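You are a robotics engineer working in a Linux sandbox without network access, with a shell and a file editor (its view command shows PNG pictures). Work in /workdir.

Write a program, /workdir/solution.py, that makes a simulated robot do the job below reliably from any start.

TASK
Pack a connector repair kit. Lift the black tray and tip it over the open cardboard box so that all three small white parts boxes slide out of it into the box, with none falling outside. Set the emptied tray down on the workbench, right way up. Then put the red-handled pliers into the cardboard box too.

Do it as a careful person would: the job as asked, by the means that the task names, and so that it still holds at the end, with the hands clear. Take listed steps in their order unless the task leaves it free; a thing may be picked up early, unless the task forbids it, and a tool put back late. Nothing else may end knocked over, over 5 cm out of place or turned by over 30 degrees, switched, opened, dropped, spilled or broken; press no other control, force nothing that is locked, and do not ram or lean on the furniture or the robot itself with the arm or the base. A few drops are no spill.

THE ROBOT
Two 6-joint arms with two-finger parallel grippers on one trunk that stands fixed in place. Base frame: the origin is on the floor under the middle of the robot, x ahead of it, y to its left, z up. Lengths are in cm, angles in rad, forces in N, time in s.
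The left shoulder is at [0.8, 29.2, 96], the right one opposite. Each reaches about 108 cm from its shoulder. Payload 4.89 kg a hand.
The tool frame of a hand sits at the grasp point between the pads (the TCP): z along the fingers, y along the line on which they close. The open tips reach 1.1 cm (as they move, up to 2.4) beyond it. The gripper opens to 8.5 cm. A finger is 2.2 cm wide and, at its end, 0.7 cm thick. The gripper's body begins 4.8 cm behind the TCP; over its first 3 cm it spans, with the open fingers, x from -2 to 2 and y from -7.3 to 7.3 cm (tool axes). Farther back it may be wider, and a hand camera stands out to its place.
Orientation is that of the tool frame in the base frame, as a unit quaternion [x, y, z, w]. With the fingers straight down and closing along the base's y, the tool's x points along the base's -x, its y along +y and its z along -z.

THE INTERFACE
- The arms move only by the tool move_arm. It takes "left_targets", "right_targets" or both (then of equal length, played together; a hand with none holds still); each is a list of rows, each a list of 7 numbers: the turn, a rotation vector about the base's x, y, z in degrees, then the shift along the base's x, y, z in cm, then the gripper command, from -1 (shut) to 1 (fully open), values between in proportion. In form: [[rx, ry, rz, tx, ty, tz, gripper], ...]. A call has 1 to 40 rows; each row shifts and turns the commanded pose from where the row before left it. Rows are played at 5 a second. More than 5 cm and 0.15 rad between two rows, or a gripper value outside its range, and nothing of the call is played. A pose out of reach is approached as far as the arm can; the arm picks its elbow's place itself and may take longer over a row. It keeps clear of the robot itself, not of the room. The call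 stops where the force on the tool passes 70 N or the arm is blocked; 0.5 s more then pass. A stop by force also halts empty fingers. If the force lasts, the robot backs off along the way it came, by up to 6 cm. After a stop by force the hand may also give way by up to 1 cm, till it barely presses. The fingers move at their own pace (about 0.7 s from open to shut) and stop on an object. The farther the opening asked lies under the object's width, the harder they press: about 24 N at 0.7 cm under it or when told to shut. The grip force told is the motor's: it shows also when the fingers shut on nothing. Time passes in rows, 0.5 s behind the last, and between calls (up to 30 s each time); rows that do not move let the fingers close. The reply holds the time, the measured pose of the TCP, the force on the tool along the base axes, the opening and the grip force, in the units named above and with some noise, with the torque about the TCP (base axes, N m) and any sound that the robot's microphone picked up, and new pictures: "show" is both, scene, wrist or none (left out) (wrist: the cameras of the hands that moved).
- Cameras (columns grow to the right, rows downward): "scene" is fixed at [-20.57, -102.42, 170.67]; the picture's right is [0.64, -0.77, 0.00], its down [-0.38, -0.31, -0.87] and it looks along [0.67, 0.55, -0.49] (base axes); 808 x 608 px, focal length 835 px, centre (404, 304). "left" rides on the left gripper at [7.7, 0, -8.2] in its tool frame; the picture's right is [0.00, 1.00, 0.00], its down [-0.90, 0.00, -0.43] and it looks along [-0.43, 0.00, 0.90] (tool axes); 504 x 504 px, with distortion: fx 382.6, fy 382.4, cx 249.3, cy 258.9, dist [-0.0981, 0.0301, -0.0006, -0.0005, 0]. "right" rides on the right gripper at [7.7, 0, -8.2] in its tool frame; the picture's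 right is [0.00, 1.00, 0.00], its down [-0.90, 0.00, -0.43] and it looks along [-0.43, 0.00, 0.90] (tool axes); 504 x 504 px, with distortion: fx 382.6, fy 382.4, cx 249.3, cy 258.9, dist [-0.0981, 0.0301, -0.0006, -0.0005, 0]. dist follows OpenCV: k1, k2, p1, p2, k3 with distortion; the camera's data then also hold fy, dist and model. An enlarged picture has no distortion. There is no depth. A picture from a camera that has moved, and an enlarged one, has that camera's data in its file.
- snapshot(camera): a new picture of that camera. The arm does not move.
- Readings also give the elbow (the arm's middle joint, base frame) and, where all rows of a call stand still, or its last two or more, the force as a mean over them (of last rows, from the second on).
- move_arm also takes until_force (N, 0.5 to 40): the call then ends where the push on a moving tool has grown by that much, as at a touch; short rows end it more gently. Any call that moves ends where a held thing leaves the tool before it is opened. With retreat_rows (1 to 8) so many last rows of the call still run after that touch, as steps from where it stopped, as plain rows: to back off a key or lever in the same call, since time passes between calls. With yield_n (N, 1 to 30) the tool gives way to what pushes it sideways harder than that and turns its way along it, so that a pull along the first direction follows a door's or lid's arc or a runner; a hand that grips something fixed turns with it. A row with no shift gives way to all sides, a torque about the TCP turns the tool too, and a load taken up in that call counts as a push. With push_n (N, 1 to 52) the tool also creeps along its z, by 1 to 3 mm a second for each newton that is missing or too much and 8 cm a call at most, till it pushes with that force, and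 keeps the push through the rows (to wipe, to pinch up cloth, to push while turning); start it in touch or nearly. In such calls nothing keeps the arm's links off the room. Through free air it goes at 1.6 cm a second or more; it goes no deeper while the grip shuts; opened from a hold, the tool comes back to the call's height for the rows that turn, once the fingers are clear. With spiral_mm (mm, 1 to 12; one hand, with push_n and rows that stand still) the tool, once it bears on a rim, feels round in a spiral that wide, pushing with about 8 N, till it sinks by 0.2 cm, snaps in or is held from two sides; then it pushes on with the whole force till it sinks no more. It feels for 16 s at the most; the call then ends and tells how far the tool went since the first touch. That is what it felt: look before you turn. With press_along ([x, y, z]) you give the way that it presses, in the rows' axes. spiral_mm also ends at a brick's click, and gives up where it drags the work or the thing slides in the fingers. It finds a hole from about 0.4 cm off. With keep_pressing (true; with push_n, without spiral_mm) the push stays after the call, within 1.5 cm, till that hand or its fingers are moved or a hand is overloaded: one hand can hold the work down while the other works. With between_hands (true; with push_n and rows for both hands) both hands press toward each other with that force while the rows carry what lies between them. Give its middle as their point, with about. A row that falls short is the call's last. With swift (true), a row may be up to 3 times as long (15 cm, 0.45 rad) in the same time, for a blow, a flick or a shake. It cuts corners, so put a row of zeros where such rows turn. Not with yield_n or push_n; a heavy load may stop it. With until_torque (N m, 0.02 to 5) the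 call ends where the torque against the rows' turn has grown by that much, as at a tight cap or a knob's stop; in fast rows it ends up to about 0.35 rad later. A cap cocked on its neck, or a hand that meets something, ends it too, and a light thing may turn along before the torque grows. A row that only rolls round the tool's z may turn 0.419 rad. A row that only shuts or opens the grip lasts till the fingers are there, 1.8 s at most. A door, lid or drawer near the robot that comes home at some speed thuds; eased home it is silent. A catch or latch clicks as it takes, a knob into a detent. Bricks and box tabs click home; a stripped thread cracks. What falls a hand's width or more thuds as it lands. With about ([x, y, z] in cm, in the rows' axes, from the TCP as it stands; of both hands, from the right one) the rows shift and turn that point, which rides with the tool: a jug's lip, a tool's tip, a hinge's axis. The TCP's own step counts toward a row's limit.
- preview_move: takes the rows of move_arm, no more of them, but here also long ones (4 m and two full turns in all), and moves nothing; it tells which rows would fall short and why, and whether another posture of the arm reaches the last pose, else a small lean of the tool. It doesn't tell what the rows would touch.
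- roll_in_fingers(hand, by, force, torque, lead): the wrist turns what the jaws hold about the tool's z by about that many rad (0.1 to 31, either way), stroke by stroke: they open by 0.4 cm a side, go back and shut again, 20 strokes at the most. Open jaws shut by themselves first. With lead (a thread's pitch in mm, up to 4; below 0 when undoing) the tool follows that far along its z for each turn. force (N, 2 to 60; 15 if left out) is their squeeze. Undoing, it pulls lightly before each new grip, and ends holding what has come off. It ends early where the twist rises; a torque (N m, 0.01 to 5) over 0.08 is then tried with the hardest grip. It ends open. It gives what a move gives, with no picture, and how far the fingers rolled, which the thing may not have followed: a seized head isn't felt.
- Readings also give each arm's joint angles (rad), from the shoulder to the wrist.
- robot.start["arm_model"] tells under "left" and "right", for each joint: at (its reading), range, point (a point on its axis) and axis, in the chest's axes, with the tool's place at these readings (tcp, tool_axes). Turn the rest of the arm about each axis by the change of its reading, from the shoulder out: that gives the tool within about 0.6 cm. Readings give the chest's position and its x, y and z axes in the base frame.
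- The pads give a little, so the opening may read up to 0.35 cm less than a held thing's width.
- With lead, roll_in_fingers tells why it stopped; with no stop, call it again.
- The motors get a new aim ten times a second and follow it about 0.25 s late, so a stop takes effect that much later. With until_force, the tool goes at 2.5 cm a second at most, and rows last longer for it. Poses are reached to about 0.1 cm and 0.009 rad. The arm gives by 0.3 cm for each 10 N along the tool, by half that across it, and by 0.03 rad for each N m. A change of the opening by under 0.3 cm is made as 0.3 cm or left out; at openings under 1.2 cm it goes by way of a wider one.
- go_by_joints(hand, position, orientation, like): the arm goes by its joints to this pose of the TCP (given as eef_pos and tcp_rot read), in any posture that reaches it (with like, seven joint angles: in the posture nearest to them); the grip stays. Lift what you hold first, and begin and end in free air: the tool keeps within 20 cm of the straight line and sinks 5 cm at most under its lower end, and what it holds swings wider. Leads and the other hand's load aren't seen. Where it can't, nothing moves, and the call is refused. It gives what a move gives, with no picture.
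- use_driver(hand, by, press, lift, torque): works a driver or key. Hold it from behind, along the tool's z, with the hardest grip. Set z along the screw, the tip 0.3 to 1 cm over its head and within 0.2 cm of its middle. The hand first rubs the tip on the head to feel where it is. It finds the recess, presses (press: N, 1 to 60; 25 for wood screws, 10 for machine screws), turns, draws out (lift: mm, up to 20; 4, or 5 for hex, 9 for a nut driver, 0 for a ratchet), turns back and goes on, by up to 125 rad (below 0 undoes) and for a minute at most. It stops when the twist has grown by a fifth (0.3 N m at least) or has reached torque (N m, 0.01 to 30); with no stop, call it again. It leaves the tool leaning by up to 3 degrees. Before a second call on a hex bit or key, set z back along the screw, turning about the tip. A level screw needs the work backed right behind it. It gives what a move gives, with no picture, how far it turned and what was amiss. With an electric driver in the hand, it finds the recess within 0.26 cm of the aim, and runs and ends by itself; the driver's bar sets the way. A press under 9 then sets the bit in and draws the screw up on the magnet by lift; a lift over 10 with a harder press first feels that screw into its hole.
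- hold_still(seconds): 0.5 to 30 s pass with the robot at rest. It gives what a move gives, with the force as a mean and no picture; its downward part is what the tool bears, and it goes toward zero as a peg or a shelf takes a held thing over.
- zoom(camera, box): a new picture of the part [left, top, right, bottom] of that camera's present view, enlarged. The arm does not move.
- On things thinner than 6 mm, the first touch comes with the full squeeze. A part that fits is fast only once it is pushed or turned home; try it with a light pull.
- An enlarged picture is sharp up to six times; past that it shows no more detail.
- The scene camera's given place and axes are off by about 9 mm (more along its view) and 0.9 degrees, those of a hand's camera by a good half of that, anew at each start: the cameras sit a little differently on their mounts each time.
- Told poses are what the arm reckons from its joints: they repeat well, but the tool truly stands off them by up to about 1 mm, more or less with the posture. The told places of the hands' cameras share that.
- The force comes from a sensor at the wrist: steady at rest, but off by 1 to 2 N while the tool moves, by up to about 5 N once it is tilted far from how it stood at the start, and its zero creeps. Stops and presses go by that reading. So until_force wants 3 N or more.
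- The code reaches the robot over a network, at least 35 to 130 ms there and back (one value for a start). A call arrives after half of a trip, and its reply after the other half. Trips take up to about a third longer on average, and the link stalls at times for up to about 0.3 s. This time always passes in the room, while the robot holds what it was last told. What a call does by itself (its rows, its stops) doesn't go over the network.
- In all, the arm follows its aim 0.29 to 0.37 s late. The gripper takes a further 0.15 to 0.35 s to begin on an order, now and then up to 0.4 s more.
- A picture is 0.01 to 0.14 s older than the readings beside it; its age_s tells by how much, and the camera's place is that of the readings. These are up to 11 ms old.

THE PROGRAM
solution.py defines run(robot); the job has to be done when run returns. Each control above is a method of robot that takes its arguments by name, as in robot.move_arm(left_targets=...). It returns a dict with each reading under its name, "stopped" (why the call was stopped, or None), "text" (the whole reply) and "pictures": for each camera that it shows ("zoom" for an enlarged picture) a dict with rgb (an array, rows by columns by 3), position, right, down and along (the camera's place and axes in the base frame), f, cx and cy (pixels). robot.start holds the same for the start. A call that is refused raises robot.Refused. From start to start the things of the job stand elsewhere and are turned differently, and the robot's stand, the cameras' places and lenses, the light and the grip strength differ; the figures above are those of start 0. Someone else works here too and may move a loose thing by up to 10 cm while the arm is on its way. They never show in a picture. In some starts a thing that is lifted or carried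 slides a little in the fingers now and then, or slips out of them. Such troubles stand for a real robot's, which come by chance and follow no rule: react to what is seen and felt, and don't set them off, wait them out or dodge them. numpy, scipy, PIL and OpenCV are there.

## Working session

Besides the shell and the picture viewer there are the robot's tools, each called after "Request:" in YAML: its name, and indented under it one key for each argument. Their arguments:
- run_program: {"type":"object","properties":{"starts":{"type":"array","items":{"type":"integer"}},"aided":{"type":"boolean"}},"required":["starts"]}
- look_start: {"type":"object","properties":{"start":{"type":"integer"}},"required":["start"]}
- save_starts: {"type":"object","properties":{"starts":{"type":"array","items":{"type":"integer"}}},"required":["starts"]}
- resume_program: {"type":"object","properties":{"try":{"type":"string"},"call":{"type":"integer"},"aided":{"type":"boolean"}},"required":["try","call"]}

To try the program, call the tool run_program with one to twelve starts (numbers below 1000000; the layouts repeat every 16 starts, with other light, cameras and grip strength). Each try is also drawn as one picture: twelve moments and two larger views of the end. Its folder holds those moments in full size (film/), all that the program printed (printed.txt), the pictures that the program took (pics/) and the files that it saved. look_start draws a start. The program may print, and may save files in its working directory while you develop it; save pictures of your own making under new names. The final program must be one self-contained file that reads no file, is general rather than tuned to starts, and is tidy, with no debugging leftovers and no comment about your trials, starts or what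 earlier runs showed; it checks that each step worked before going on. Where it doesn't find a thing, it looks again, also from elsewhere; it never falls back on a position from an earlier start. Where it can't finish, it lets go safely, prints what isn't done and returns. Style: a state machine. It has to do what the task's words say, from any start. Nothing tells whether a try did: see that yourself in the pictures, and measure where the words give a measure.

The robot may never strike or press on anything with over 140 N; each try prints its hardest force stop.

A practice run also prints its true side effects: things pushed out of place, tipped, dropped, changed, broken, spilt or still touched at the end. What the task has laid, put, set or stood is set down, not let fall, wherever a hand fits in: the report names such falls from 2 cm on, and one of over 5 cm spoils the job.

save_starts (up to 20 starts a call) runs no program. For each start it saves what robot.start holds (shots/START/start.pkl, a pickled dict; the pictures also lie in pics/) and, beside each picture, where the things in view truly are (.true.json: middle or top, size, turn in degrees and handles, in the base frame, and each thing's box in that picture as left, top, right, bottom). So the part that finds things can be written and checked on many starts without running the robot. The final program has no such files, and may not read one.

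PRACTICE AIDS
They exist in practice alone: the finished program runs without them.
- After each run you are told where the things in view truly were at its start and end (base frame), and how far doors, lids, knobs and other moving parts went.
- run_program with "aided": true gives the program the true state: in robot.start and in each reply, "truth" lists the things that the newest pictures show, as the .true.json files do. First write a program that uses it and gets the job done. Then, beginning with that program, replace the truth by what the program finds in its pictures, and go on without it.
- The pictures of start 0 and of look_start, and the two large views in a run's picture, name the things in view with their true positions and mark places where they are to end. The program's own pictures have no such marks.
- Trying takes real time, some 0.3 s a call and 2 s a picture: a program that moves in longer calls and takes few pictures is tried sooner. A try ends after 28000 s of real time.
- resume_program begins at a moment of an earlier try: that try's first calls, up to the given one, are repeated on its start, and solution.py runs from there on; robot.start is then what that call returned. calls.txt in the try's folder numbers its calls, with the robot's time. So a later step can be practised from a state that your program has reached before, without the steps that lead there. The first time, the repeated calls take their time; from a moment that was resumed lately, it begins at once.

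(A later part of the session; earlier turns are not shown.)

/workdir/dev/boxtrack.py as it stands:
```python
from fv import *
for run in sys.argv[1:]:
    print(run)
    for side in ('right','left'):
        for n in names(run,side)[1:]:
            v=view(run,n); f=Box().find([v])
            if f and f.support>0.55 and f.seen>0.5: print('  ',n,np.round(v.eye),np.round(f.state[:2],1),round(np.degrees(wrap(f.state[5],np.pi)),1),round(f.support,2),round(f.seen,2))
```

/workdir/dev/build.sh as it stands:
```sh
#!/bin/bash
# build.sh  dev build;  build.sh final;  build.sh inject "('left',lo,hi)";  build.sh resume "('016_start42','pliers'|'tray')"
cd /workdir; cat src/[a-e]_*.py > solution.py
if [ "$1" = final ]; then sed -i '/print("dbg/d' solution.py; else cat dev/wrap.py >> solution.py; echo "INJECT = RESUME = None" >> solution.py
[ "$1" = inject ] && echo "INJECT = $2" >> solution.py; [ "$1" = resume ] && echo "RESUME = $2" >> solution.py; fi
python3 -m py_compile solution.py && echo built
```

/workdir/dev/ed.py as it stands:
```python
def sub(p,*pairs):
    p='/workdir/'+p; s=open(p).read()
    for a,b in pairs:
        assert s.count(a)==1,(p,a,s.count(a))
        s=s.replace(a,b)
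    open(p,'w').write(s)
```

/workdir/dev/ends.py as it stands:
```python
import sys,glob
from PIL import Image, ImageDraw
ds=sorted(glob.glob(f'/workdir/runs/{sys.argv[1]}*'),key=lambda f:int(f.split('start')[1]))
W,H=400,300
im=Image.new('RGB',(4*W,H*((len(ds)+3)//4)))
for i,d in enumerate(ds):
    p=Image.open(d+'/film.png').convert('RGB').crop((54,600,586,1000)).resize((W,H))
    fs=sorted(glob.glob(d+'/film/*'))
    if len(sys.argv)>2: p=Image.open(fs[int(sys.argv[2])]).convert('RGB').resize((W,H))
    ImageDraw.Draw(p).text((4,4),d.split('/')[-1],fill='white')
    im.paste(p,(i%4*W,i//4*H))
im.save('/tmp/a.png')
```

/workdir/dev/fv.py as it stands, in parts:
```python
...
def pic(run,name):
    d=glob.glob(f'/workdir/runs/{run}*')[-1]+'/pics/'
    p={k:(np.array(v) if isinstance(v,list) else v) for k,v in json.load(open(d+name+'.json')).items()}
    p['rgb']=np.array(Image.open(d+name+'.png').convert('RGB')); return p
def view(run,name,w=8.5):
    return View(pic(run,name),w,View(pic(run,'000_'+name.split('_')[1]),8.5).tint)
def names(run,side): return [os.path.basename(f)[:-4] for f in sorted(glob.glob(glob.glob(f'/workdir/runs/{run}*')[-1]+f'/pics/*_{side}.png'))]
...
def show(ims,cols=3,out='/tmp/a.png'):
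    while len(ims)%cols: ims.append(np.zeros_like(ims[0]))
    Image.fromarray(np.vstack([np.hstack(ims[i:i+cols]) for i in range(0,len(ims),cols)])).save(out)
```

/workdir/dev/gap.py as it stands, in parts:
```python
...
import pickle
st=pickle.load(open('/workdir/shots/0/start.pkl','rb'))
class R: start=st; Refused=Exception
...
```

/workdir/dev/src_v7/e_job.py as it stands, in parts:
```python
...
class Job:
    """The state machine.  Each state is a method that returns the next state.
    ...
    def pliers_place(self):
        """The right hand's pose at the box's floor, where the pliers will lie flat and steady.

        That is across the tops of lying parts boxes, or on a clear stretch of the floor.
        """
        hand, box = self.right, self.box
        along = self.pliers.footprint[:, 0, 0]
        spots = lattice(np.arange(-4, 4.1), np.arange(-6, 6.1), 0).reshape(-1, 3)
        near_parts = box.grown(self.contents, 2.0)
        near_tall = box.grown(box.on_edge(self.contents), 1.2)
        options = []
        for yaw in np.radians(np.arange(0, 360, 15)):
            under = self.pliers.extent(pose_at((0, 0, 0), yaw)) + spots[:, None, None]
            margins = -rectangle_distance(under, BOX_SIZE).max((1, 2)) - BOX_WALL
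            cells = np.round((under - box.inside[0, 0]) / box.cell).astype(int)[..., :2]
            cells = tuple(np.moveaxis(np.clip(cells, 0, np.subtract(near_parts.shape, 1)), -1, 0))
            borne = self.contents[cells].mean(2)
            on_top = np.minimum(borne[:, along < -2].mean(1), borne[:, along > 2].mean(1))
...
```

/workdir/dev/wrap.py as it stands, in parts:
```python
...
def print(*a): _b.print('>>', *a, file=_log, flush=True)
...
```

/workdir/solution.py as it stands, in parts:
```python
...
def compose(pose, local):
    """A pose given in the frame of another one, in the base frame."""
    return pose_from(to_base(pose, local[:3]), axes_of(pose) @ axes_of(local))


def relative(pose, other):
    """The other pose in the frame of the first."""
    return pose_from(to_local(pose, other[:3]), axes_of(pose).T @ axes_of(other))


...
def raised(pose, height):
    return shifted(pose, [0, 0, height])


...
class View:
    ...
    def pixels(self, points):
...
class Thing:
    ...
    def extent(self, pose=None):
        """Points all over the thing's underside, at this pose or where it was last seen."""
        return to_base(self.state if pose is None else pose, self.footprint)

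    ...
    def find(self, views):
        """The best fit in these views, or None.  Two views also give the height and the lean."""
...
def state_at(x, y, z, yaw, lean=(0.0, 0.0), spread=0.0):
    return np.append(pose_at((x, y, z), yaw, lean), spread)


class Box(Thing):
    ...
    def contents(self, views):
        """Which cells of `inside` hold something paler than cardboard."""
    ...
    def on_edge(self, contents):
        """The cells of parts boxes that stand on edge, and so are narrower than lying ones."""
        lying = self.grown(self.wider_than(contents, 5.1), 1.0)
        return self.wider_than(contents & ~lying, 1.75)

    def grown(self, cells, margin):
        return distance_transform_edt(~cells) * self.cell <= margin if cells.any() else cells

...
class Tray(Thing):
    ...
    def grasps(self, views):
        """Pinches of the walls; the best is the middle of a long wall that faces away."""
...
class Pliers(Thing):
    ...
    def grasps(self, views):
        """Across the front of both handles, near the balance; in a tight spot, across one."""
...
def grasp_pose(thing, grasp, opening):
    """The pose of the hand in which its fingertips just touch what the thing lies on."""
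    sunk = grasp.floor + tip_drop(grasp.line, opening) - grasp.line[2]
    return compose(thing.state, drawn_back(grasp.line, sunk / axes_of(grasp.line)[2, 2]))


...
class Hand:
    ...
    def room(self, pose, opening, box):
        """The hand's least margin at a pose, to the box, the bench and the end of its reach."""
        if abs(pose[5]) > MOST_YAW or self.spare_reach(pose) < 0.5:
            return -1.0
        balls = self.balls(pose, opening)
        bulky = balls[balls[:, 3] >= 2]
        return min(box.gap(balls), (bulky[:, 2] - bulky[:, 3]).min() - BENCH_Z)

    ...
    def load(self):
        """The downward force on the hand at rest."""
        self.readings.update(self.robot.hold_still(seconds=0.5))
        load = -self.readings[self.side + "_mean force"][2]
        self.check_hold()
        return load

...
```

Request:
run_program:
  starts: [272,273,274,275,276,277,278,279,280,281,282,283]

```text
start 272: the program ran to its end; ended at 137 s after 74 calls; force stops 0; side effects: none; picture: runs/041_start272/film.png
truly, at the start (base frame, cm): black tray middle [77.0, 30.0, 76.5], turned -90.0 degrees; open cardboard box middle [78.7, -5.2, 83.0], turned -90.0 degrees; parts box middle [77.0, 36.5, 77.1], turned 0.0 degrees; parts box middle [77.0, 30.0, 77.1], turned 0.0 degrees; parts box middle [77.0, 23.5, 77.1], turned 0.0 degrees; workbench top [77.5, -27.0, 75.0], turned -90.0 degrees; pliers middle [82.4, -56.9, 75.8], turned -135.0 degrees
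truly, at the end (base frame, cm): black tray middle [76.7, 30.0, 76.5], turned -90.0 degrees; open cardboard box middle [78.7, -5.2, 83.0], turned -90.0 degrees; parts box middle [76.7, 2.3, 77.3], turned 179.0 degrees; parts box middle [78.8, -6.3, 77.3], turned -170.0 degrees; parts box middle [76.4, -12.7, 77.3], turned 178.0 degrees; workbench top [77.5, -27.0, 75.0], turned -90.0 degrees; pliers middle [77.0, -3.7, 79.9], turned -90.0 degrees
truly, parts that move: ferrule polisher power switch turns from 0 (shut) to 48 (open) degrees: -0 at the start, -0 to -0 on the way, -0 at the end; ferrule polisher start button slides from 0 (shut) to 3 (open) mm: -0 at the start, -0 to -0 on the way, -0 at the end; ferrule polisher time dial turns from 0 (shut) to 160 (open) degrees: 0 at the start, 0 to 0 on the way, 0 at the end; temperature controller heat dial turns from 0 (shut) to 240 (open) degrees: 80 at the start, 80 to 80 on the way, 80 at the end; temperature controller heater switch turns from 0 (shut) to 48 (open) degrees: -0 at the start, -0 to -0 on the way, -0 at the end; temperature controller power switch turns from 0 (shut) to 48 (open) degrees: -0 at the start, -0 to -0 on the way, -0 at the end; polisher platen turns from 0 (shut) to 360 (open) degrees: -0 at the start, -0 to -0 on the way, -0 at the end; water spray bottle trigger turns from 0 (shut) to 20 (open) degrees: -0 at the start, -0 to -0 on the way, -0 at the end
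Done.

start 273: the program ran to its end; ended at 128 s after 75 calls; force stops 0; side effects: none; picture: runs/041_start273/film.png
truly, at the start (base frame, cm): black tray middle [82.0, 30.0, 76.5], turned -90.0 degrees; open cardboard box middle [83.7, -5.2, 83.0], turned -90.0 degrees; parts box middle [82.0, 36.5, 77.1], turned 0.0 degrees; parts box middle [82.0, 30.0, 77.1], turned 0.0 degrees; parts box middle [82.0, 23.5, 77.1], turned 0.0 degrees; workbench top [82.5, -27.0, 75.0], turned -90.0 degrees; pliers middle [81.9, -31.7, 75.8], turned 74.0 degrees
truly, at the end (base frame, cm): black tray middle [81.8, 30.2, 76.5], turned -90.0 degrees; open cardboard box middle [83.0, -4.9, 83.0], turned -90.0 degrees; parts box middle [81.6, -1.7, 77.3], turned 179.0 degrees; parts box middle [81.0, -7.2, 77.3], turned 179.0 degrees; parts box middle [79.5, -13.2, 77.3], turned 167.0 degrees; workbench top [82.5, -27.0, 75.0], turned -90.0 degrees; pliers middle [81.1, -7.6, 79.9], turned 76.0 degrees
truly, parts that move: ferrule polisher power switch turns from 0 (shut) to 48 (open) degrees: -0 at the start, -0 to -0 on the way, -0 at the end; ferrule polisher start button slides from 0 (shut) to 3 (open) mm: -0 at the start, -0 to -0 on the way, -0 at the end; temperature controller heat dial turns from 0 (shut) to 240 (open) degrees: 80 at the start, 80 to 80 on the way, 80 at the end; temperature controller heater switch turns from 0 (shut) to 48 (open) degrees: -0 at the start, -0 to -0 on the way, -0 at the end; temperature controller power switch turns from 0 (shut) to 48 (open) degrees: -0 at the start, -0 to -0 on the way, -0 at the end; ferrule polisher time dial turns from 0 (shut) to 160 (open) degrees: 0 at the start, 0 to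 0 on the way, 0 at the end; polisher platen turns from 0 (shut) to 360 (open) degrees: -0 at the start, -0 to -0 on the way, -0 at the end; water spray bottle trigger turns from 0 (shut) to 20 (open) degrees: -0 at the start, -0 to -0 on the way, -0 at the end
Done.

start 274: the program ran to its end; ended at 235 s after 145 calls; force stops 0; side effects: none; picture: runs/041_start274/film.png
truly, at the start (base frame, cm): black tray middle [77.0, 25.0, 76.5], turned -90.0 degrees; open cardboard box middle [78.7, -10.2, 83.0], turned -90.0 degrees; parts box middle [77.0, 31.5, 77.1], turned 0.0 degrees; parts box middle [77.0, 25.0, 77.1], turned 0.0 degrees; parts box middle [77.0, 18.5, 77.1], turned 0.0 degrees; workbench top [77.5, -32.0, 75.0], turned -90.0 degrees; pliers middle [81.4, -54.5, 75.8], turned 65.0 degrees
truly, at the end (base frame, cm): black tray middle [77.1, 23.9, 76.5], turned -90.0 degrees; open cardboard box middle [78.5, -10.2, 83.0], turned -90.0 degrees; parts box middle [77.0, -5.6, 77.3], turned -176.0 degrees; parts box middle [79.5, -13.3, 77.3], turned -164.0 degrees; parts box middle [78.0, -19.6, 77.3], turned -172.0 degrees; workbench top [77.5, -32.0, 75.0], turned -90.0 degrees; pliers middle [78.5, -10.7, 79.8], turned 89.0 degrees
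truly, parts that move: water spray bottle trigger turns from 0 (shut) to 20 (open) degrees: -0 at the start, -0 to -0 on the way, -0 at the end; ferrule polisher power switch turns from 0 (shut) to 48 (open) degrees: -0 at the start, -0 to -0 on the way, -0 at the end; ferrule polisher start button slides from 0 (shut) to 3 (open) mm: -0 at the start, -0 to -0 on the way, -0 at the end; ferrule polisher time dial turns from 0 (shut) to 160 (open) degrees: 0 at the start, 0 to 0 on the way, 0 at the end; temperature controller heat dial turns from 0 (shut) to 240 (open) degrees: 80 at the start, 80 to 80 on the way, 80 at the end; temperature controller heater switch turns from 0 (shut) to 48 (open) degrees: -0 at the start, -0 to -0 on the way, -0 at the end; temperature controller power switch turns from 0 (shut) to 48 (open) degrees: -0 at the start, -0 to -0 on the way, -0 at the end; polisher platen turns from 0 (shut) to 360 (open) degrees: -0 at the start, -0 to -0 on the way, -0 at the end
grip_tray: the tray slipped out of the fingers
carry_tray: the tray slipped out of the fingers
set_tray_down: the tray slipped out of the fingers
lay_pliers: the pliers slipped out of the fingers
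Done.

start 275: the program ran to its end; ended at 131 s after 74 calls; force stops 0; side effects: none; picture: runs/041_start275/film.png
truly, at the start (base frame, cm): black tray middle [77.0, 30.0, 76.5], turned -90.0 degrees; open cardboard box middle [78.7, -5.2, 83.0], turned -90.0 degrees; parts box middle [77.0, 36.5, 77.1], turned 0.0 degrees; parts box middle [77.0, 30.0, 77.1], turned 0.0 degrees; parts box middle [77.0, 23.5, 77.1], turned 0.0 degrees; workbench top [77.5, -27.0, 75.0], turned -90.0 degrees; pliers middle [68.0, -52.0, 75.8], turned 114.0 degrees
truly, at the end (base frame, cm): black tray middle [77.1, 29.1, 76.5], turned -90.0 degrees; open cardboard box middle [78.9, -5.3, 83.0], turned -90.0 degrees; parts box middle [76.7, 0.3, 77.3], turned 179.0 degrees; parts box middle [75.8, -6.1, 77.3], turned 180.0 degrees; parts box middle [77.6, -12.3, 77.3], turned 179.0 degrees; workbench top [77.5, -27.0, 75.0], turned -90.0 degrees; pliers middle [78.1, -6.0, 79.9], turned 90.0 degrees
truly, parts that move: water spray bottle trigger turns from 0 (shut) to 20 (open) degrees: -0 at the start, -0 to -0 on the way, -0 at the end; ferrule polisher power switch turns from 0 (shut) to 48 (open) degrees: -0 at the start, -0 to -0 on the way, -0 at the end; ferrule polisher start button slides from 0 (shut) to 3 (open) mm: -0 at the start, -0 to -0 on the way, -0 at the end; ferrule polisher time dial turns from 0 (shut) to 160 (open) degrees: 0 at the start, 0 to 0 on the way, 0 at the end; temperature controller heat dial turns from 0 (shut) to 240 (open) degrees: 80 at the start, 80 to 80 on the way, 80 at the end; temperature controller heater switch turns from 0 (shut) to 48 (open) degrees: -0 at the start, -0 to -0 on the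 way, -0 at the end; temperature controller power switch turns from 0 (shut) to 48 (open) degrees: -0 at the start, -0 to -0 on the way, -0 at the end; polisher platen turns from 0 (shut) to 360 (open) degrees: -0 at the start, -0 to -0 on the way, -0 at the end
Done.

start 276: the program ran to its end; ended at 128 s after 75 calls; force stops 0; side effects: none; picture: runs/041_start276/film.png
truly, at the start (base frame, cm): black tray middle [72.0, 30.0, 76.5], turned -90.0 degrees; open cardboard box middle [73.7, -5.2, 83.0], turned -90.0 degrees; parts box middle [72.0, 36.5, 77.1], turned 0.0 degrees; parts box middle [72.0, 30.0, 77.1], turned 0.0 degrees; parts box middle [72.0, 23.5, 77.1], turned 0.0 degrees; workbench top [72.5, -27.0, 75.0], turned -90.0 degrees; pliers middle [77.2, -33.8, 75.8], turned -60.0 degrees
truly, at the end (base frame, cm): black tray middle [72.0, 29.9, 76.5], turned -90.0 degrees; open cardboard box middle [73.6, -5.2, 83.0], turned -90.0 degrees; parts box middle [78.4, 4.8, 79.3], turned 145.0 degrees; parts box middle [68.9, 2.9, 77.3], turned 165.0 degrees; parts box middle [72.6, -10.4, 77.3], turned 178.0 degrees; workbench top [72.5, -27.0, 75.0], turned -90.0 degrees; pliers middle [70.9, -4.7, 79.7], turned -74.0 degrees
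truly, parts that move: water spray bottle trigger turns from 0 (shut) to 20 (open) degrees: -0 at the start, -0 to -0 on the way, -0 at the end; ferrule polisher power switch turns from 0 (shut) to 48 (open) degrees: -0 at the start, -0 to -0 on the way, -0 at the end; ferrule polisher start button slides from 0 (shut) to 3 (open) mm: -0 at the start, -0 to -0 on the way, -0 at the end; ferrule polisher time dial turns from 0 (shut) to 160 (open) degrees: 0 at the start, 0 to 0 on the way, 0 at the end; temperature controller heat dial turns from 0 (shut) to 240 (open) degrees: 80 at the start, 80 to 80 on the way, 80 at the end; temperature controller heater switch turns from 0 (shut) to 48 (open) degrees: -0 at the start, -0 to -0 on the way, -0 at the end; temperature controller power switch turns from 0 (shut) to 48 (open) degrees: -0 at the start, -0 to -0 on the way, -0 at the end; ultrasonic bath power switch turns from 0 (shut) to 48 (open) degrees: -0 at the start, -0 to -0 on the way, -0 at the end
Done.

start 277: the program ran to its end; ended at 132 s after 74 calls; force stops 0; side effects: none; picture: runs/041_start277/film.png
truly, at the start (base frame, cm): black tray middle [77.0, 25.0, 76.5], turned -90.0 degrees; open cardboard box middle [78.7, -10.2, 83.0], turned -90.0 degrees; parts box middle [77.0, 31.5, 77.1], turned 0.0 degrees; parts box middle [77.0, 25.0, 77.1], turned 0.0 degrees; parts box middle [77.0, 18.5, 77.1], turned 0.0 degrees; workbench top [77.5, -32.0, 75.0], turned -90.0 degrees; pliers middle [85.8, -32.9, 75.8], turned 171.0 degrees
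truly, at the end (base frame, cm): black tray middle [77.1, 25.4, 76.5], turned -89.0 degrees; open cardboard box middle [78.7, -10.3, 83.0], turned -90.0 degrees; parts box middle [76.3, -3.1, 77.3], turned -179.0 degrees; parts box middle [74.3, -10.5, 77.3], turned 174.0 degrees; parts box middle [79.8, -17.9, 79.3], turned 161.0 degrees; workbench top [77.5, -32.0, 75.0], turned -90.0 degrees; pliers middle [75.6, -8.0, 79.9], turned -121.0 degrees
truly, parts that move: water spray bottle trigger turns from 0 (shut) to 20 (open) degrees: -0 at the start, -0 to -0 on the way, -0 at the end; ferrule polisher power switch turns from 0 (shut) to 48 (open) degrees: -0 at the start, -0 to -0 on the way, -0 at the end; ferrule polisher start button slides from 0 (shut) to 3 (open) mm: -0 at the start, -0 to -0 on the way, -0 at the end; temperature controller heat dial turns from 0 (shut) to 240 (open) degrees: 80 at the start, 80 to 80 on the way, 80 at the end; temperature controller heater switch turns from 0 (shut) to 48 (open) degrees: -0 at the start, -0 to -0 on the way, -0 at the end; temperature controller power switch turns from 0 (shut) to 48 (open) degrees: -0 at the start, -0 to -0 on the way, -0 at the end; ferrule polisher time dial turns from 0 (shut) to 160 (open) degrees: 0 at the start, 0 to 0 on the way, 0 at the end; polisher platen turns from 0 (shut) to 360 (open) degrees: -0 at the start, -0 to -0 on the way, -0 at the end
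Done.

start 278: the program ran to its end; ended at 187 s after 109 calls; force stops 0; side effects: none; picture: runs/041_start278/film.png
truly, at the start (base frame, cm): black tray middle [72.0, 35.0, 76.5], turned -90.0 degrees; open cardboard box middle [73.7, -0.2, 83.0], turned -90.0 degrees; parts box middle [72.0, 41.5, 77.1], turned 0.0 degrees; parts box middle [72.0, 35.0, 77.1], turned 0.0 degrees; parts box middle [72.0, 28.5, 77.1], turned 0.0 degrees; workbench top [72.5, -22.0, 75.0], turned -90.0 degrees; pliers middle [72.6, -38.7, 75.8], turned -74.0 degrees
truly, at the end (base frame, cm): black tray middle [72.5, 35.1, 76.5], turned -89.0 degrees; open cardboard box middle [73.7, -0.1, 83.0], turned -90.0 degrees; parts box middle [72.7, 7.0, 77.3], turned 176.0 degrees; parts box middle [75.2, 0.6, 77.3], turned -178.0 degrees; parts box middle [73.1, -7.0, 77.3], turned 178.0 degrees; workbench top [72.5, -22.0, 75.0], turned -90.0 degrees; pliers middle [73.4, -0.1, 79.9], turned -90.0 degrees
truly, parts that move: water spray bottle trigger turns from 0 (shut) to 20 (open) degrees: -0 at the start, -0 to -0 on the way, -0 at the end; ferrule polisher power switch turns from 0 (shut) to 48 (open) degrees: -0 at the start, -0 to -0 on the way, -0 at the end; ferrule polisher start button slides from 0 (shut) to 3 (open) mm: -0 at the start, -0 to -0 on the way, -0 at the end; ferrule polisher time dial turns from 0 (shut) to 160 (open) degrees: 0 at the start, 0 to 0 on the way, 0 at the end; temperature controller heat dial turns from 0 (shut) to 240 (open) degrees: 80 at the start, 80 to 80 on the way, 80 at the end; temperature controller heater switch turns from 0 (shut) to 48 (open) degrees: -0 at the start, -0 to -0 on the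 way, -0 at the end; temperature controller power switch turns from 0 (shut) to 48 (open) degrees: -0 at the start, -0 to -0 on the way, -0 at the end; polisher platen turns from 0 (shut) to 360 (open) degrees: -0 at the start, -0 to -0 on the way, -0 at the end
grip_tray: the tray slipped out of the fingers
set_tray_down: the tray slipped out of the fingers
Done.

start 279: the program ran to its end; ended at 127 s after 74 calls; force stops 0; side effects: none; picture: runs/041_start279/film.png
truly, at the start (base frame, cm): black tray middle [72.0, 30.0, 76.5], turned -90.0 degrees; open cardboard box middle [73.7, -5.2, 83.0], turned -90.0 degrees; parts box middle [72.0, 36.5, 77.1], turned 0.0 degrees; parts box middle [72.0, 30.0, 77.1], turned 0.0 degrees; parts box middle [72.0, 23.5, 77.1], turned 0.0 degrees; workbench top [72.5, -27.0, 75.0], turned -90.0 degrees; pliers middle [77.4, -34.2, 75.8], turned -177.0 degrees
truly, at the end (base frame, cm): black tray middle [72.0, 29.9, 76.5], turned -90.0 degrees; open cardboard box middle [73.2, -5.4, 83.0], turned -90.0 degrees; parts box middle [71.0, 1.7, 77.3], turned -180.0 degrees; parts box middle [70.9, -4.6, 77.3], turned 175.0 degrees; parts box middle [70.3, -11.5, 77.3], turned 180.0 degrees; workbench top [72.5, -27.0, 75.0], turned -90.0 degrees; pliers middle [72.6, -4.9, 79.9], turned 89.0 degrees
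truly, parts that move: water spray bottle trigger turns from 0 (shut) to 20 (open) degrees: -0 at the start, -0 to -0 on the way, -0 at the end; ferrule polisher power switch turns from 0 (shut) to 48 (open) degrees: -0 at the start, -0 to -0 on the way, -0 at the end; ferrule polisher start button slides from 0 (shut) to 3 (open) mm: -0 at the start, -0 to -0 on the way, -0 at the end; temperature controller heat dial turns from 0 (shut) to 240 (open) degrees: 80 at the start, 80 to 80 on the way, 80 at the end; temperature controller heater switch turns from 0 (shut) to 48 (open) degrees: -0 at the start, -0 to -0 on the way, -0 at the end; temperature controller power switch turns from 0 (shut) to 48 (open) degrees: -0 at the start, -0 to -0 on the way, -0 at the end; ferrule polisher time dial turns from 0 (shut) to 160 (open) degrees: 0 at the start, 0 to 0 on the way, 0 at the end; ultrasonic bath power switch turns from 0 (shut) to 48 (open) degrees: -0 at the start, -0 to -0 on the way, -0 at the end
Done.

start 280: the program ran to its end; ended at 129 s after 74 calls; force stops 0; side effects: none; picture: runs/041_start280/film.png
truly, at the start (base frame, cm): black tray middle [77.0, 30.0, 76.5], turned -90.0 degrees; open cardboard box middle [78.7, -5.2, 83.0], turned -90.0 degrees; parts box middle [77.0, 36.5, 77.1], turned 0.0 degrees; parts box middle [77.0, 30.0, 77.1], turned 0.0 degrees; parts box middle [77.0, 23.5, 77.1], turned 0.0 degrees; workbench top [77.5, -27.0, 75.0], turned -90.0 degrees; pliers middle [80.6, -49.1, 75.8], turned 159.0 degrees
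truly, at the end (base frame, cm): black tray middle [76.6, 30.1, 76.5], turned -90.0 degrees; open cardboard box middle [78.5, -5.3, 83.0], turned -90.0 degrees; parts box middle [76.4, -0.3, 77.3], turned -171.0 degrees; parts box middle [78.4, -5.9, 77.3], turned -175.0 degrees; parts box middle [78.2, -11.5, 77.3], turned -176.0 degrees; workbench top [77.5, -27.0, 75.0], turned -90.0 degrees; pliers middle [79.8, -5.8, 79.9], turned 91.0 degrees
truly, parts that move: water spray bottle trigger turns from 0 (shut) to 20 (open) degrees: -0 at the start, -0 to -0 on the way, -0 at the end; ferrule polisher power switch turns from 0 (shut) to 48 (open) degrees: -0 at the start, -0 to -0 on the way, -0 at the end; ferrule polisher start button slides from 0 (shut) to 3 (open) mm: -0 at the start, -0 to -0 on the way, -0 at the end; ferrule polisher time dial turns from 0 (shut) to 160 (open) degrees: 0 at the start, 0 to 0 on the way, 0 at the end; temperature controller heat dial turns from 0 (shut) to 240 (open) degrees: 80 at the start, 80 to 80 on the way, 80 at the end; temperature controller heater switch turns from 0 (shut) to 48 (open) degrees: -0 at the start, -0 to -0 on the way, -0 at the end; temperature controller power switch turns from 0 (shut) to 48 (open) degrees: -0 at the start, -0 to -0 on the way, -0 at the end; polisher platen turns from 0 (shut) to 360 (open) degrees: -0 at the start, -0 to -0 on the way, -0 at the end
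Done.

start 281: the program ran to its end; ended at 133 s after 75 calls; force stops 0; side effects: none; picture: runs/041_start281/film.png
truly, at the start (base frame, cm): black tray middle [77.0, 30.0, 76.5], turned -90.0 degrees; open cardboard box middle [78.7, -5.2, 83.0], turned -90.0 degrees; parts box middle [77.0, 36.5, 77.1], turned 0.0 degrees; parts box middle [77.0, 30.0, 77.1], turned 0.0 degrees; parts box middle [77.0, 23.5, 77.1], turned 0.0 degrees; workbench top [77.5, -27.0, 75.0], turned -90.0 degrees; pliers middle [79.8, -45.6, 75.8], turned -111.0 degrees
truly, at the end (base frame, cm): black tray middle [76.6, 30.0, 76.5], turned -90.0 degrees; open cardboard box middle [79.1, -5.2, 83.0], turned -90.0 degrees; parts box middle [76.6, 2.4, 77.3], turned -179.0 degrees; parts box middle [79.8, -4.3, 77.3], turned 169.0 degrees; parts box middle [77.0, -10.8, 77.3], turned 178.0 degrees; workbench top [77.5, -27.0, 75.0], turned -90.0 degrees; pliers middle [77.0, -4.4, 79.9], turned -91.0 degrees
truly, parts that move: ferrule polisher power switch turns from 0 (shut) to 48 (open) degrees: -0 at the start, -0 to -0 on the way, -0 at the end; ferrule polisher start button slides from 0 (shut) to 3 (open) mm: -0 at the start, -0 to -0 on the way, -0 at the end; ferrule polisher time dial turns from 0 (shut) to 160 (open) degrees: 0 at the start, 0 to 0 on the way, 0 at the end; temperature controller heat dial turns from 0 (shut) to 240 (open) degrees: 80 at the start, 80 to 80 on the way, 80 at the end; temperature controller heater switch turns from 0 (shut) to 48 (open) degrees: -0 at the start, -0 to -0 on the way, -0 at the end; temperature controller power switch turns from 0 (shut) to 48 (open) degrees: -0 at the start, -0 to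 -0 on the way, -0 at the end; polisher platen turns from 0 (shut) to 360 (open) degrees: -0 at the start, -0 to -0 on the way, -0 at the end; water spray bottle trigger turns from 0 (shut) to 20 (open) degrees: -0 at the start, -0 to -0 on the way, -0 at the end
Done.

start 282: the program ran to its end; ended at 155 s after 84 calls; force stops 0; side effects: none; picture: runs/041_start282/film.png
truly, at the start (base frame, cm): black tray middle [72.0, 30.0, 76.5], turned -90.0 degrees; open cardboard box middle [73.7, -5.2, 83.0], turned -90.0 degrees; parts box middle [72.0, 36.5, 77.1], turned 0.0 degrees; parts box middle [72.0, 30.0, 77.1], turned 0.0 degrees; parts box middle [72.0, 23.5, 77.1], turned 0.0 degrees; workbench top [72.5, -27.0, 75.0], turned -90.0 degrees; pliers middle [72.7, -30.9, 75.8], turned -4.0 degrees
truly, at the end (base frame, cm): black tray middle [71.9, 30.1, 76.5], turned -90.0 degrees; open cardboard box middle [72.7, -5.2, 83.0], turned -87.0 degrees; parts box middle [71.3, 0.4, 77.3], turned -171.0 degrees; parts box middle [73.9, -5.0, 79.3], turned -150.0 degrees; parts box middle [71.5, -13.9, 77.3], turned -165.0 degrees; workbench top [72.5, -27.0, 75.0], turned -90.0 degrees; pliers middle [72.8, -7.3, 83.6], turned 71.0 degrees
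truly, parts that move: water spray bottle trigger turns from 0 (shut) to 20 (open) degrees: -0 at the start, -0 to -0 on the way, -0 at the end; ferrule polisher power switch turns from 0 (shut) to 48 (open) degrees: -0 at the start, -0 to -0 on the way, -0 at the end; ferrule polisher start button slides from 0 (shut) to 3 (open) mm: -0 at the start, -0 to -0 on the way, -0 at the end; ferrule polisher time dial turns from 0 (shut) to 160 (open) degrees: 0 at the start, 0 to 0 on the way, 0 at the end; temperature controller heat dial turns from 0 (shut) to 240 (open) degrees: 80 at the start, 80 to 80 on the way, 80 at the end; temperature controller heater switch turns from 0 (shut) to 48 (open) degrees: -0 at the start, -0 to -0 on the way, -0 at the end; temperature controller power switch turns from 0 (shut) to 48 (open) degrees: -0 at the start, -0 to -0 on the way, -0 at the end; polisher platen turns from 0 (shut) to 360 (open) degrees: -0 at the start, -0 to -0 on the way, -0 at the end
lay_pliers: the pliers would not lie flat there
lay_pliers: the pliers would not lie flat there
Done.

start 283: the program ran to its end; ended at 185 s after 111 calls; force stops 0; side effects: none; picture: runs/041_start283/film.png
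truly, at the start (base frame, cm): black tray middle [82.0, 25.0, 76.5], turned -90.0 degrees; open cardboard box middle [83.7, -10.2, 83.0], turned -90.0 degrees; parts box middle [82.0, 31.5, 77.1], turned 0.0 degrees; parts box middle [82.0, 25.0, 77.1], turned 0.0 degrees; parts box middle [82.0, 18.5, 77.1], turned 0.0 degrees; workbench top [82.5, -32.0, 75.0], turned -90.0 degrees; pliers middle [75.5, -33.4, 75.8], turned -28.0 degrees
truly, at the end (base frame, cm): black tray middle [81.9, 24.7, 76.5], turned -90.0 degrees; open cardboard box middle [83.7, -10.3, 83.0], turned -90.0 degrees; parts box middle [81.4, -5.8, 77.3], turned 180.0 degrees; parts box middle [82.8, -13.5, 77.3], turned 168.0 degrees; parts box middle [83.1, -19.5, 77.3], turned 171.0 degrees; workbench top [82.5, -32.0, 75.0], turned -90.0 degrees; pliers middle [80.5, -12.2, 79.9], turned -78.0 degrees
truly, parts that move: ferrule polisher power switch turns from 0 (shut) to 48 (open) degrees: -0 at the start, -0 to -0 on the way, -0 at the end; ferrule polisher start button slides from 0 (shut) to 3 (open) mm: -0 at the start, -0 to -0 on the way, -0 at the end; temperature controller heat dial turns from 0 (shut) to 240 (open) degrees: 80 at the start, 80 to 80 on the way, 80 at the end; temperature controller heater switch turns from 0 (shut) to 48 (open) degrees: -0 at the start, -0 to -0 on the way, -0 at the end; temperature controller power switch turns from 0 (shut) to 48 (open) degrees: -0 at the start, -0 to -0 on the way, -0 at the end; ferrule polisher time dial turns from 0 (shut) to 160 (open) degrees: 0 at the start, 0 to 0 on the way, 0 at the end; polisher platen turns from 0 (shut) to 360 (open) degrees: -0 at the start, -0 to -0 on the way, -0 at the end; water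 spray bottle trigger turns from 0 (shut) to 20 (open) degrees: -0 at the start, -0 to -0 on the way, -0 at the end
set_tray_down: the tray slipped out of the fingers
set_tray_down: the tray slipped out of the fingers
Done.
```

```bash
cd /workdir; cd dev; python3 boxtrack.py 041_start282; python3 - <<'E'
from fv import *
run='041_start282'
ns=names(run,'right'); print(ns)
sel=[n for n in ns if abs(pic(run,n)['position'][2]-132)<1][2:4]+ns[-2:]
show([pic(run,n)['rgb'][40:400,70:430] for n in sel],4)
E
```

```text
041_start282
   004_right [ 56.  -8. 134.] [74.1 -3.7] -90.0 0.89 1.0
   006_right [ 64. -10. 132.] [74.1 -4. ] -89.7 0.93 1.0
   008_right [ 56.  -3. 132.] [74.  -3.8] -89.8 0.97 1.0
   011_right [ 62. -40. 130.] [72.9 -4.4] -89.9 0.94 1.0
   022_right [ 62. -40. 130.] [72.9 -4.4] -89.9 0.94 1.0
   034_right [ 62. -40. 130.] [72.9 -4.3] -89.7 0.83 1.0
   052_right [ 64. -10. 132.] [73.1 -4. ] -87.2 0.93 1.0
   054_right [ 56.  -4. 132.] [73.  -3.7] -87.3 0.95 1.0
   059_right [ 56. -40. 134.] [73.2 -3. ] -87.0 0.88 0.51
   101_right [ 68. -12. 116.] [73.3 -3.8] -87.1 1.0 0.77
   104_right [ 66.  -1. 116.] [73.2 -3.7] -87.4 0.98 0.83
   013_left [ 56.  30. 134.] [73.5 -5.7] 88.7 0.87 0.52
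   057_left [ 61.  32. 130.] [72.5 -6.1] -88.0 0.88 1.0
   068_left [ 61.  32. 130.] [72.5 -6. ] -88.0 0.79 1.0
   080_left [ 61.  32. 130.] [72.5 -6. ] -88.1 0.77 1.0
   086_left [ 61.  32. 130.] [72.5 -6. ] -88.0 0.72 1.0
   092_left [ 61.  32. 130.] [72.5 -5.7] -88.2 0.74 1.0
['000_right', '004_right', '006_right', '008_right', '011_right', '022_right', '034_right', '052_right', '054_right', '059_right', '062_right', '064_right', '067_right', '101_right', '104_right']
```

View /tmp/a.png

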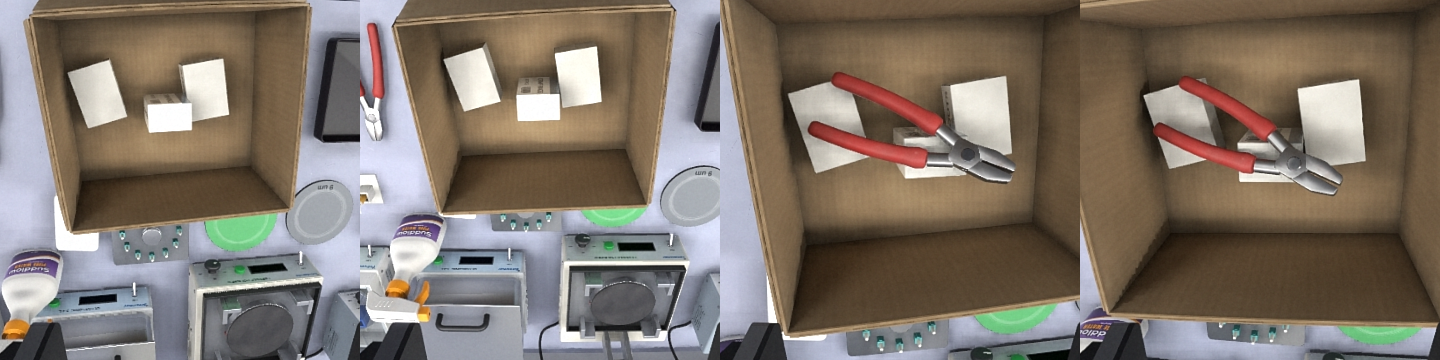

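```bash
cd /workdir/dev && python3 - <<'E'
from ed import sub
sub('src/e_job.py',
('''        That is across the tops of lying parts boxes, or on a clear stretch of the floor.
''','''        That is across the tops of lying parts boxes, or on a clear stretch of the floor.  Once a
        touch has come too high, any of the parts boxes may be standing on edge.
'''),
('''box.grown(box.on_edge(self.contents), 1.2)''','''box.grown(self.contents if self.pliers.misses else box.on_edge(self.contents), 1.2)'''))
E
cat > place.py <<'E'
from fv import *
import pickle
st=pickle.load(open('/workdir/shots/0/start.pkl','rb'))
class R: start=st; Refused=Exception
ims=[]
for run in sys.argv[1:]:
    j=Job(R); ns=names(run,'right')
    sel=[n for n in ns if abs(pic(run,n)['position'][2]-132)<1][-2:]
    vs=[view(run,n) for n in sel]
    j.box.state=j.box.find(vs).state; j.contents=j.box.contents(vs)
    h=j.right; j.pliers.state=state_at(75,-35,75,0); g=next(j.pliers.grasps(vs))
    h.held=j.pliers; h.hold=relative(j.pliers.state,raised(grasp_pose(j.pliers,g,4.6),0.2)); h.readings['right_gripper_width']=4.6
    im=vs[0].picture['rgb'].copy()
    for col in ((255,0,0),(0,255,0),(0,0,255)):
        p=j.pliers_place(); j.pliers.misses.append(p)
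        e=j.pliers.extent(raised(compose(p,relative(h.hold,np.zeros(6))),3))
        c,r=vs[0].pixels(np.array([e[0,0],e[-1,0],e[-1,-1],e[0,-1]]))
        cv2.polylines(im,[np.int32(np.c_[c,r])],True,col,1)
        print(run,np.round(p,1),round(min(h.room(raised(p,z),6.6,j.box) for z in (0,10)),1))
    ims.append(im[40:340,70:430])
show(ims,4)
E
python3 place.py 041_start282 037_start256 028_start232 041_start276; cd ..; dev/build.sh final; awk '{if(length>m)m=length}END{print m}' solution.py
```

```text
041_start282 [72.1 -6.3 77.9 -0.   0.  -1.5] 3.0
041_start282 [72.  -3.5 77.9 -0.   0.   1.6] 2.7
041_start282 [73.2 -2.1 77.9 -0.   0.  -0.7] 2.7
037_start256 [78.  -6.9 77.9 -0.   0.  -1.8] 3.3
037_start256 [78.3 -5.2 77.9 -0.   0.   1. ] 2.7
037_start256 [79.1 -5.1 77.9 -0.   0.   1.6] 1.7
028_start232 [78.4 -1.1 77.9 -0.   0.   0.3] 0.8
028_start232 [77.3 -5.5 77.9 -0.   0.  -1. ] 3.3
028_start232 [76.8 -3.8 77.9 -0.   0.   2.1] 3.5
041_start276 [71.5 -4.4 77.9 -0.   0.  -1.3] 1.9
041_start276 [71.3 -3.6 77.9 -0.   0.   1.8] 2.0
041_start276 [70.5 -3.6 77.9 -0.   0.   1.3] 1.3
built
105
```

View /tmp/a.png

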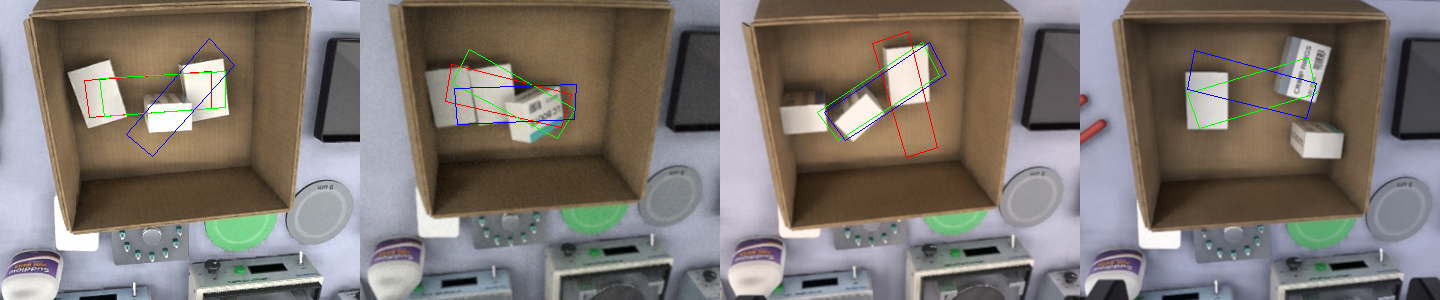

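```bash
cd /workdir && cp dev/src_v7/*.py src/ && dev/build.sh final && cmp solution.py runs/041_start283/solution.py && echo "identical to the tested file"; grep -nE "dbg|truth|open\(|pickle|import |sleep|start[0-9]|trial" solution.py; python3 dev/ends.py 041 11
```

```text
built
identical to the tested file
12:from collections import Counter, namedtuple
13:from itertools import product
15:import cv2
16:import numpy as np
17:from scipy.ndimage import distance_transform_edt
18:from scipy.spatial.transform import Rotation
```

View /tmp/a.png

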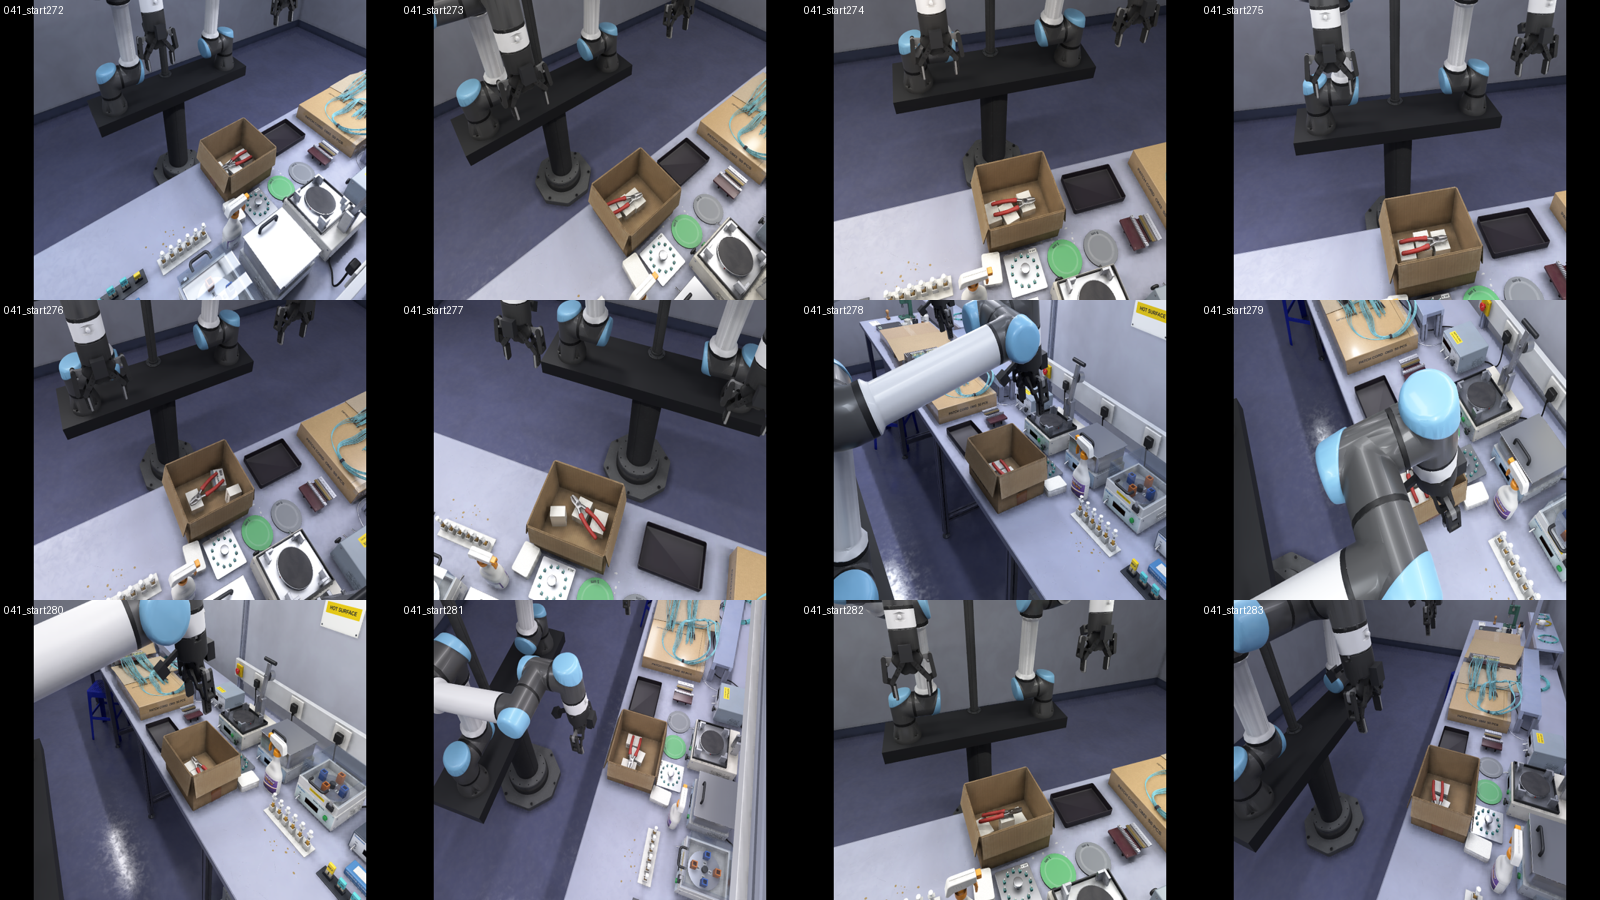

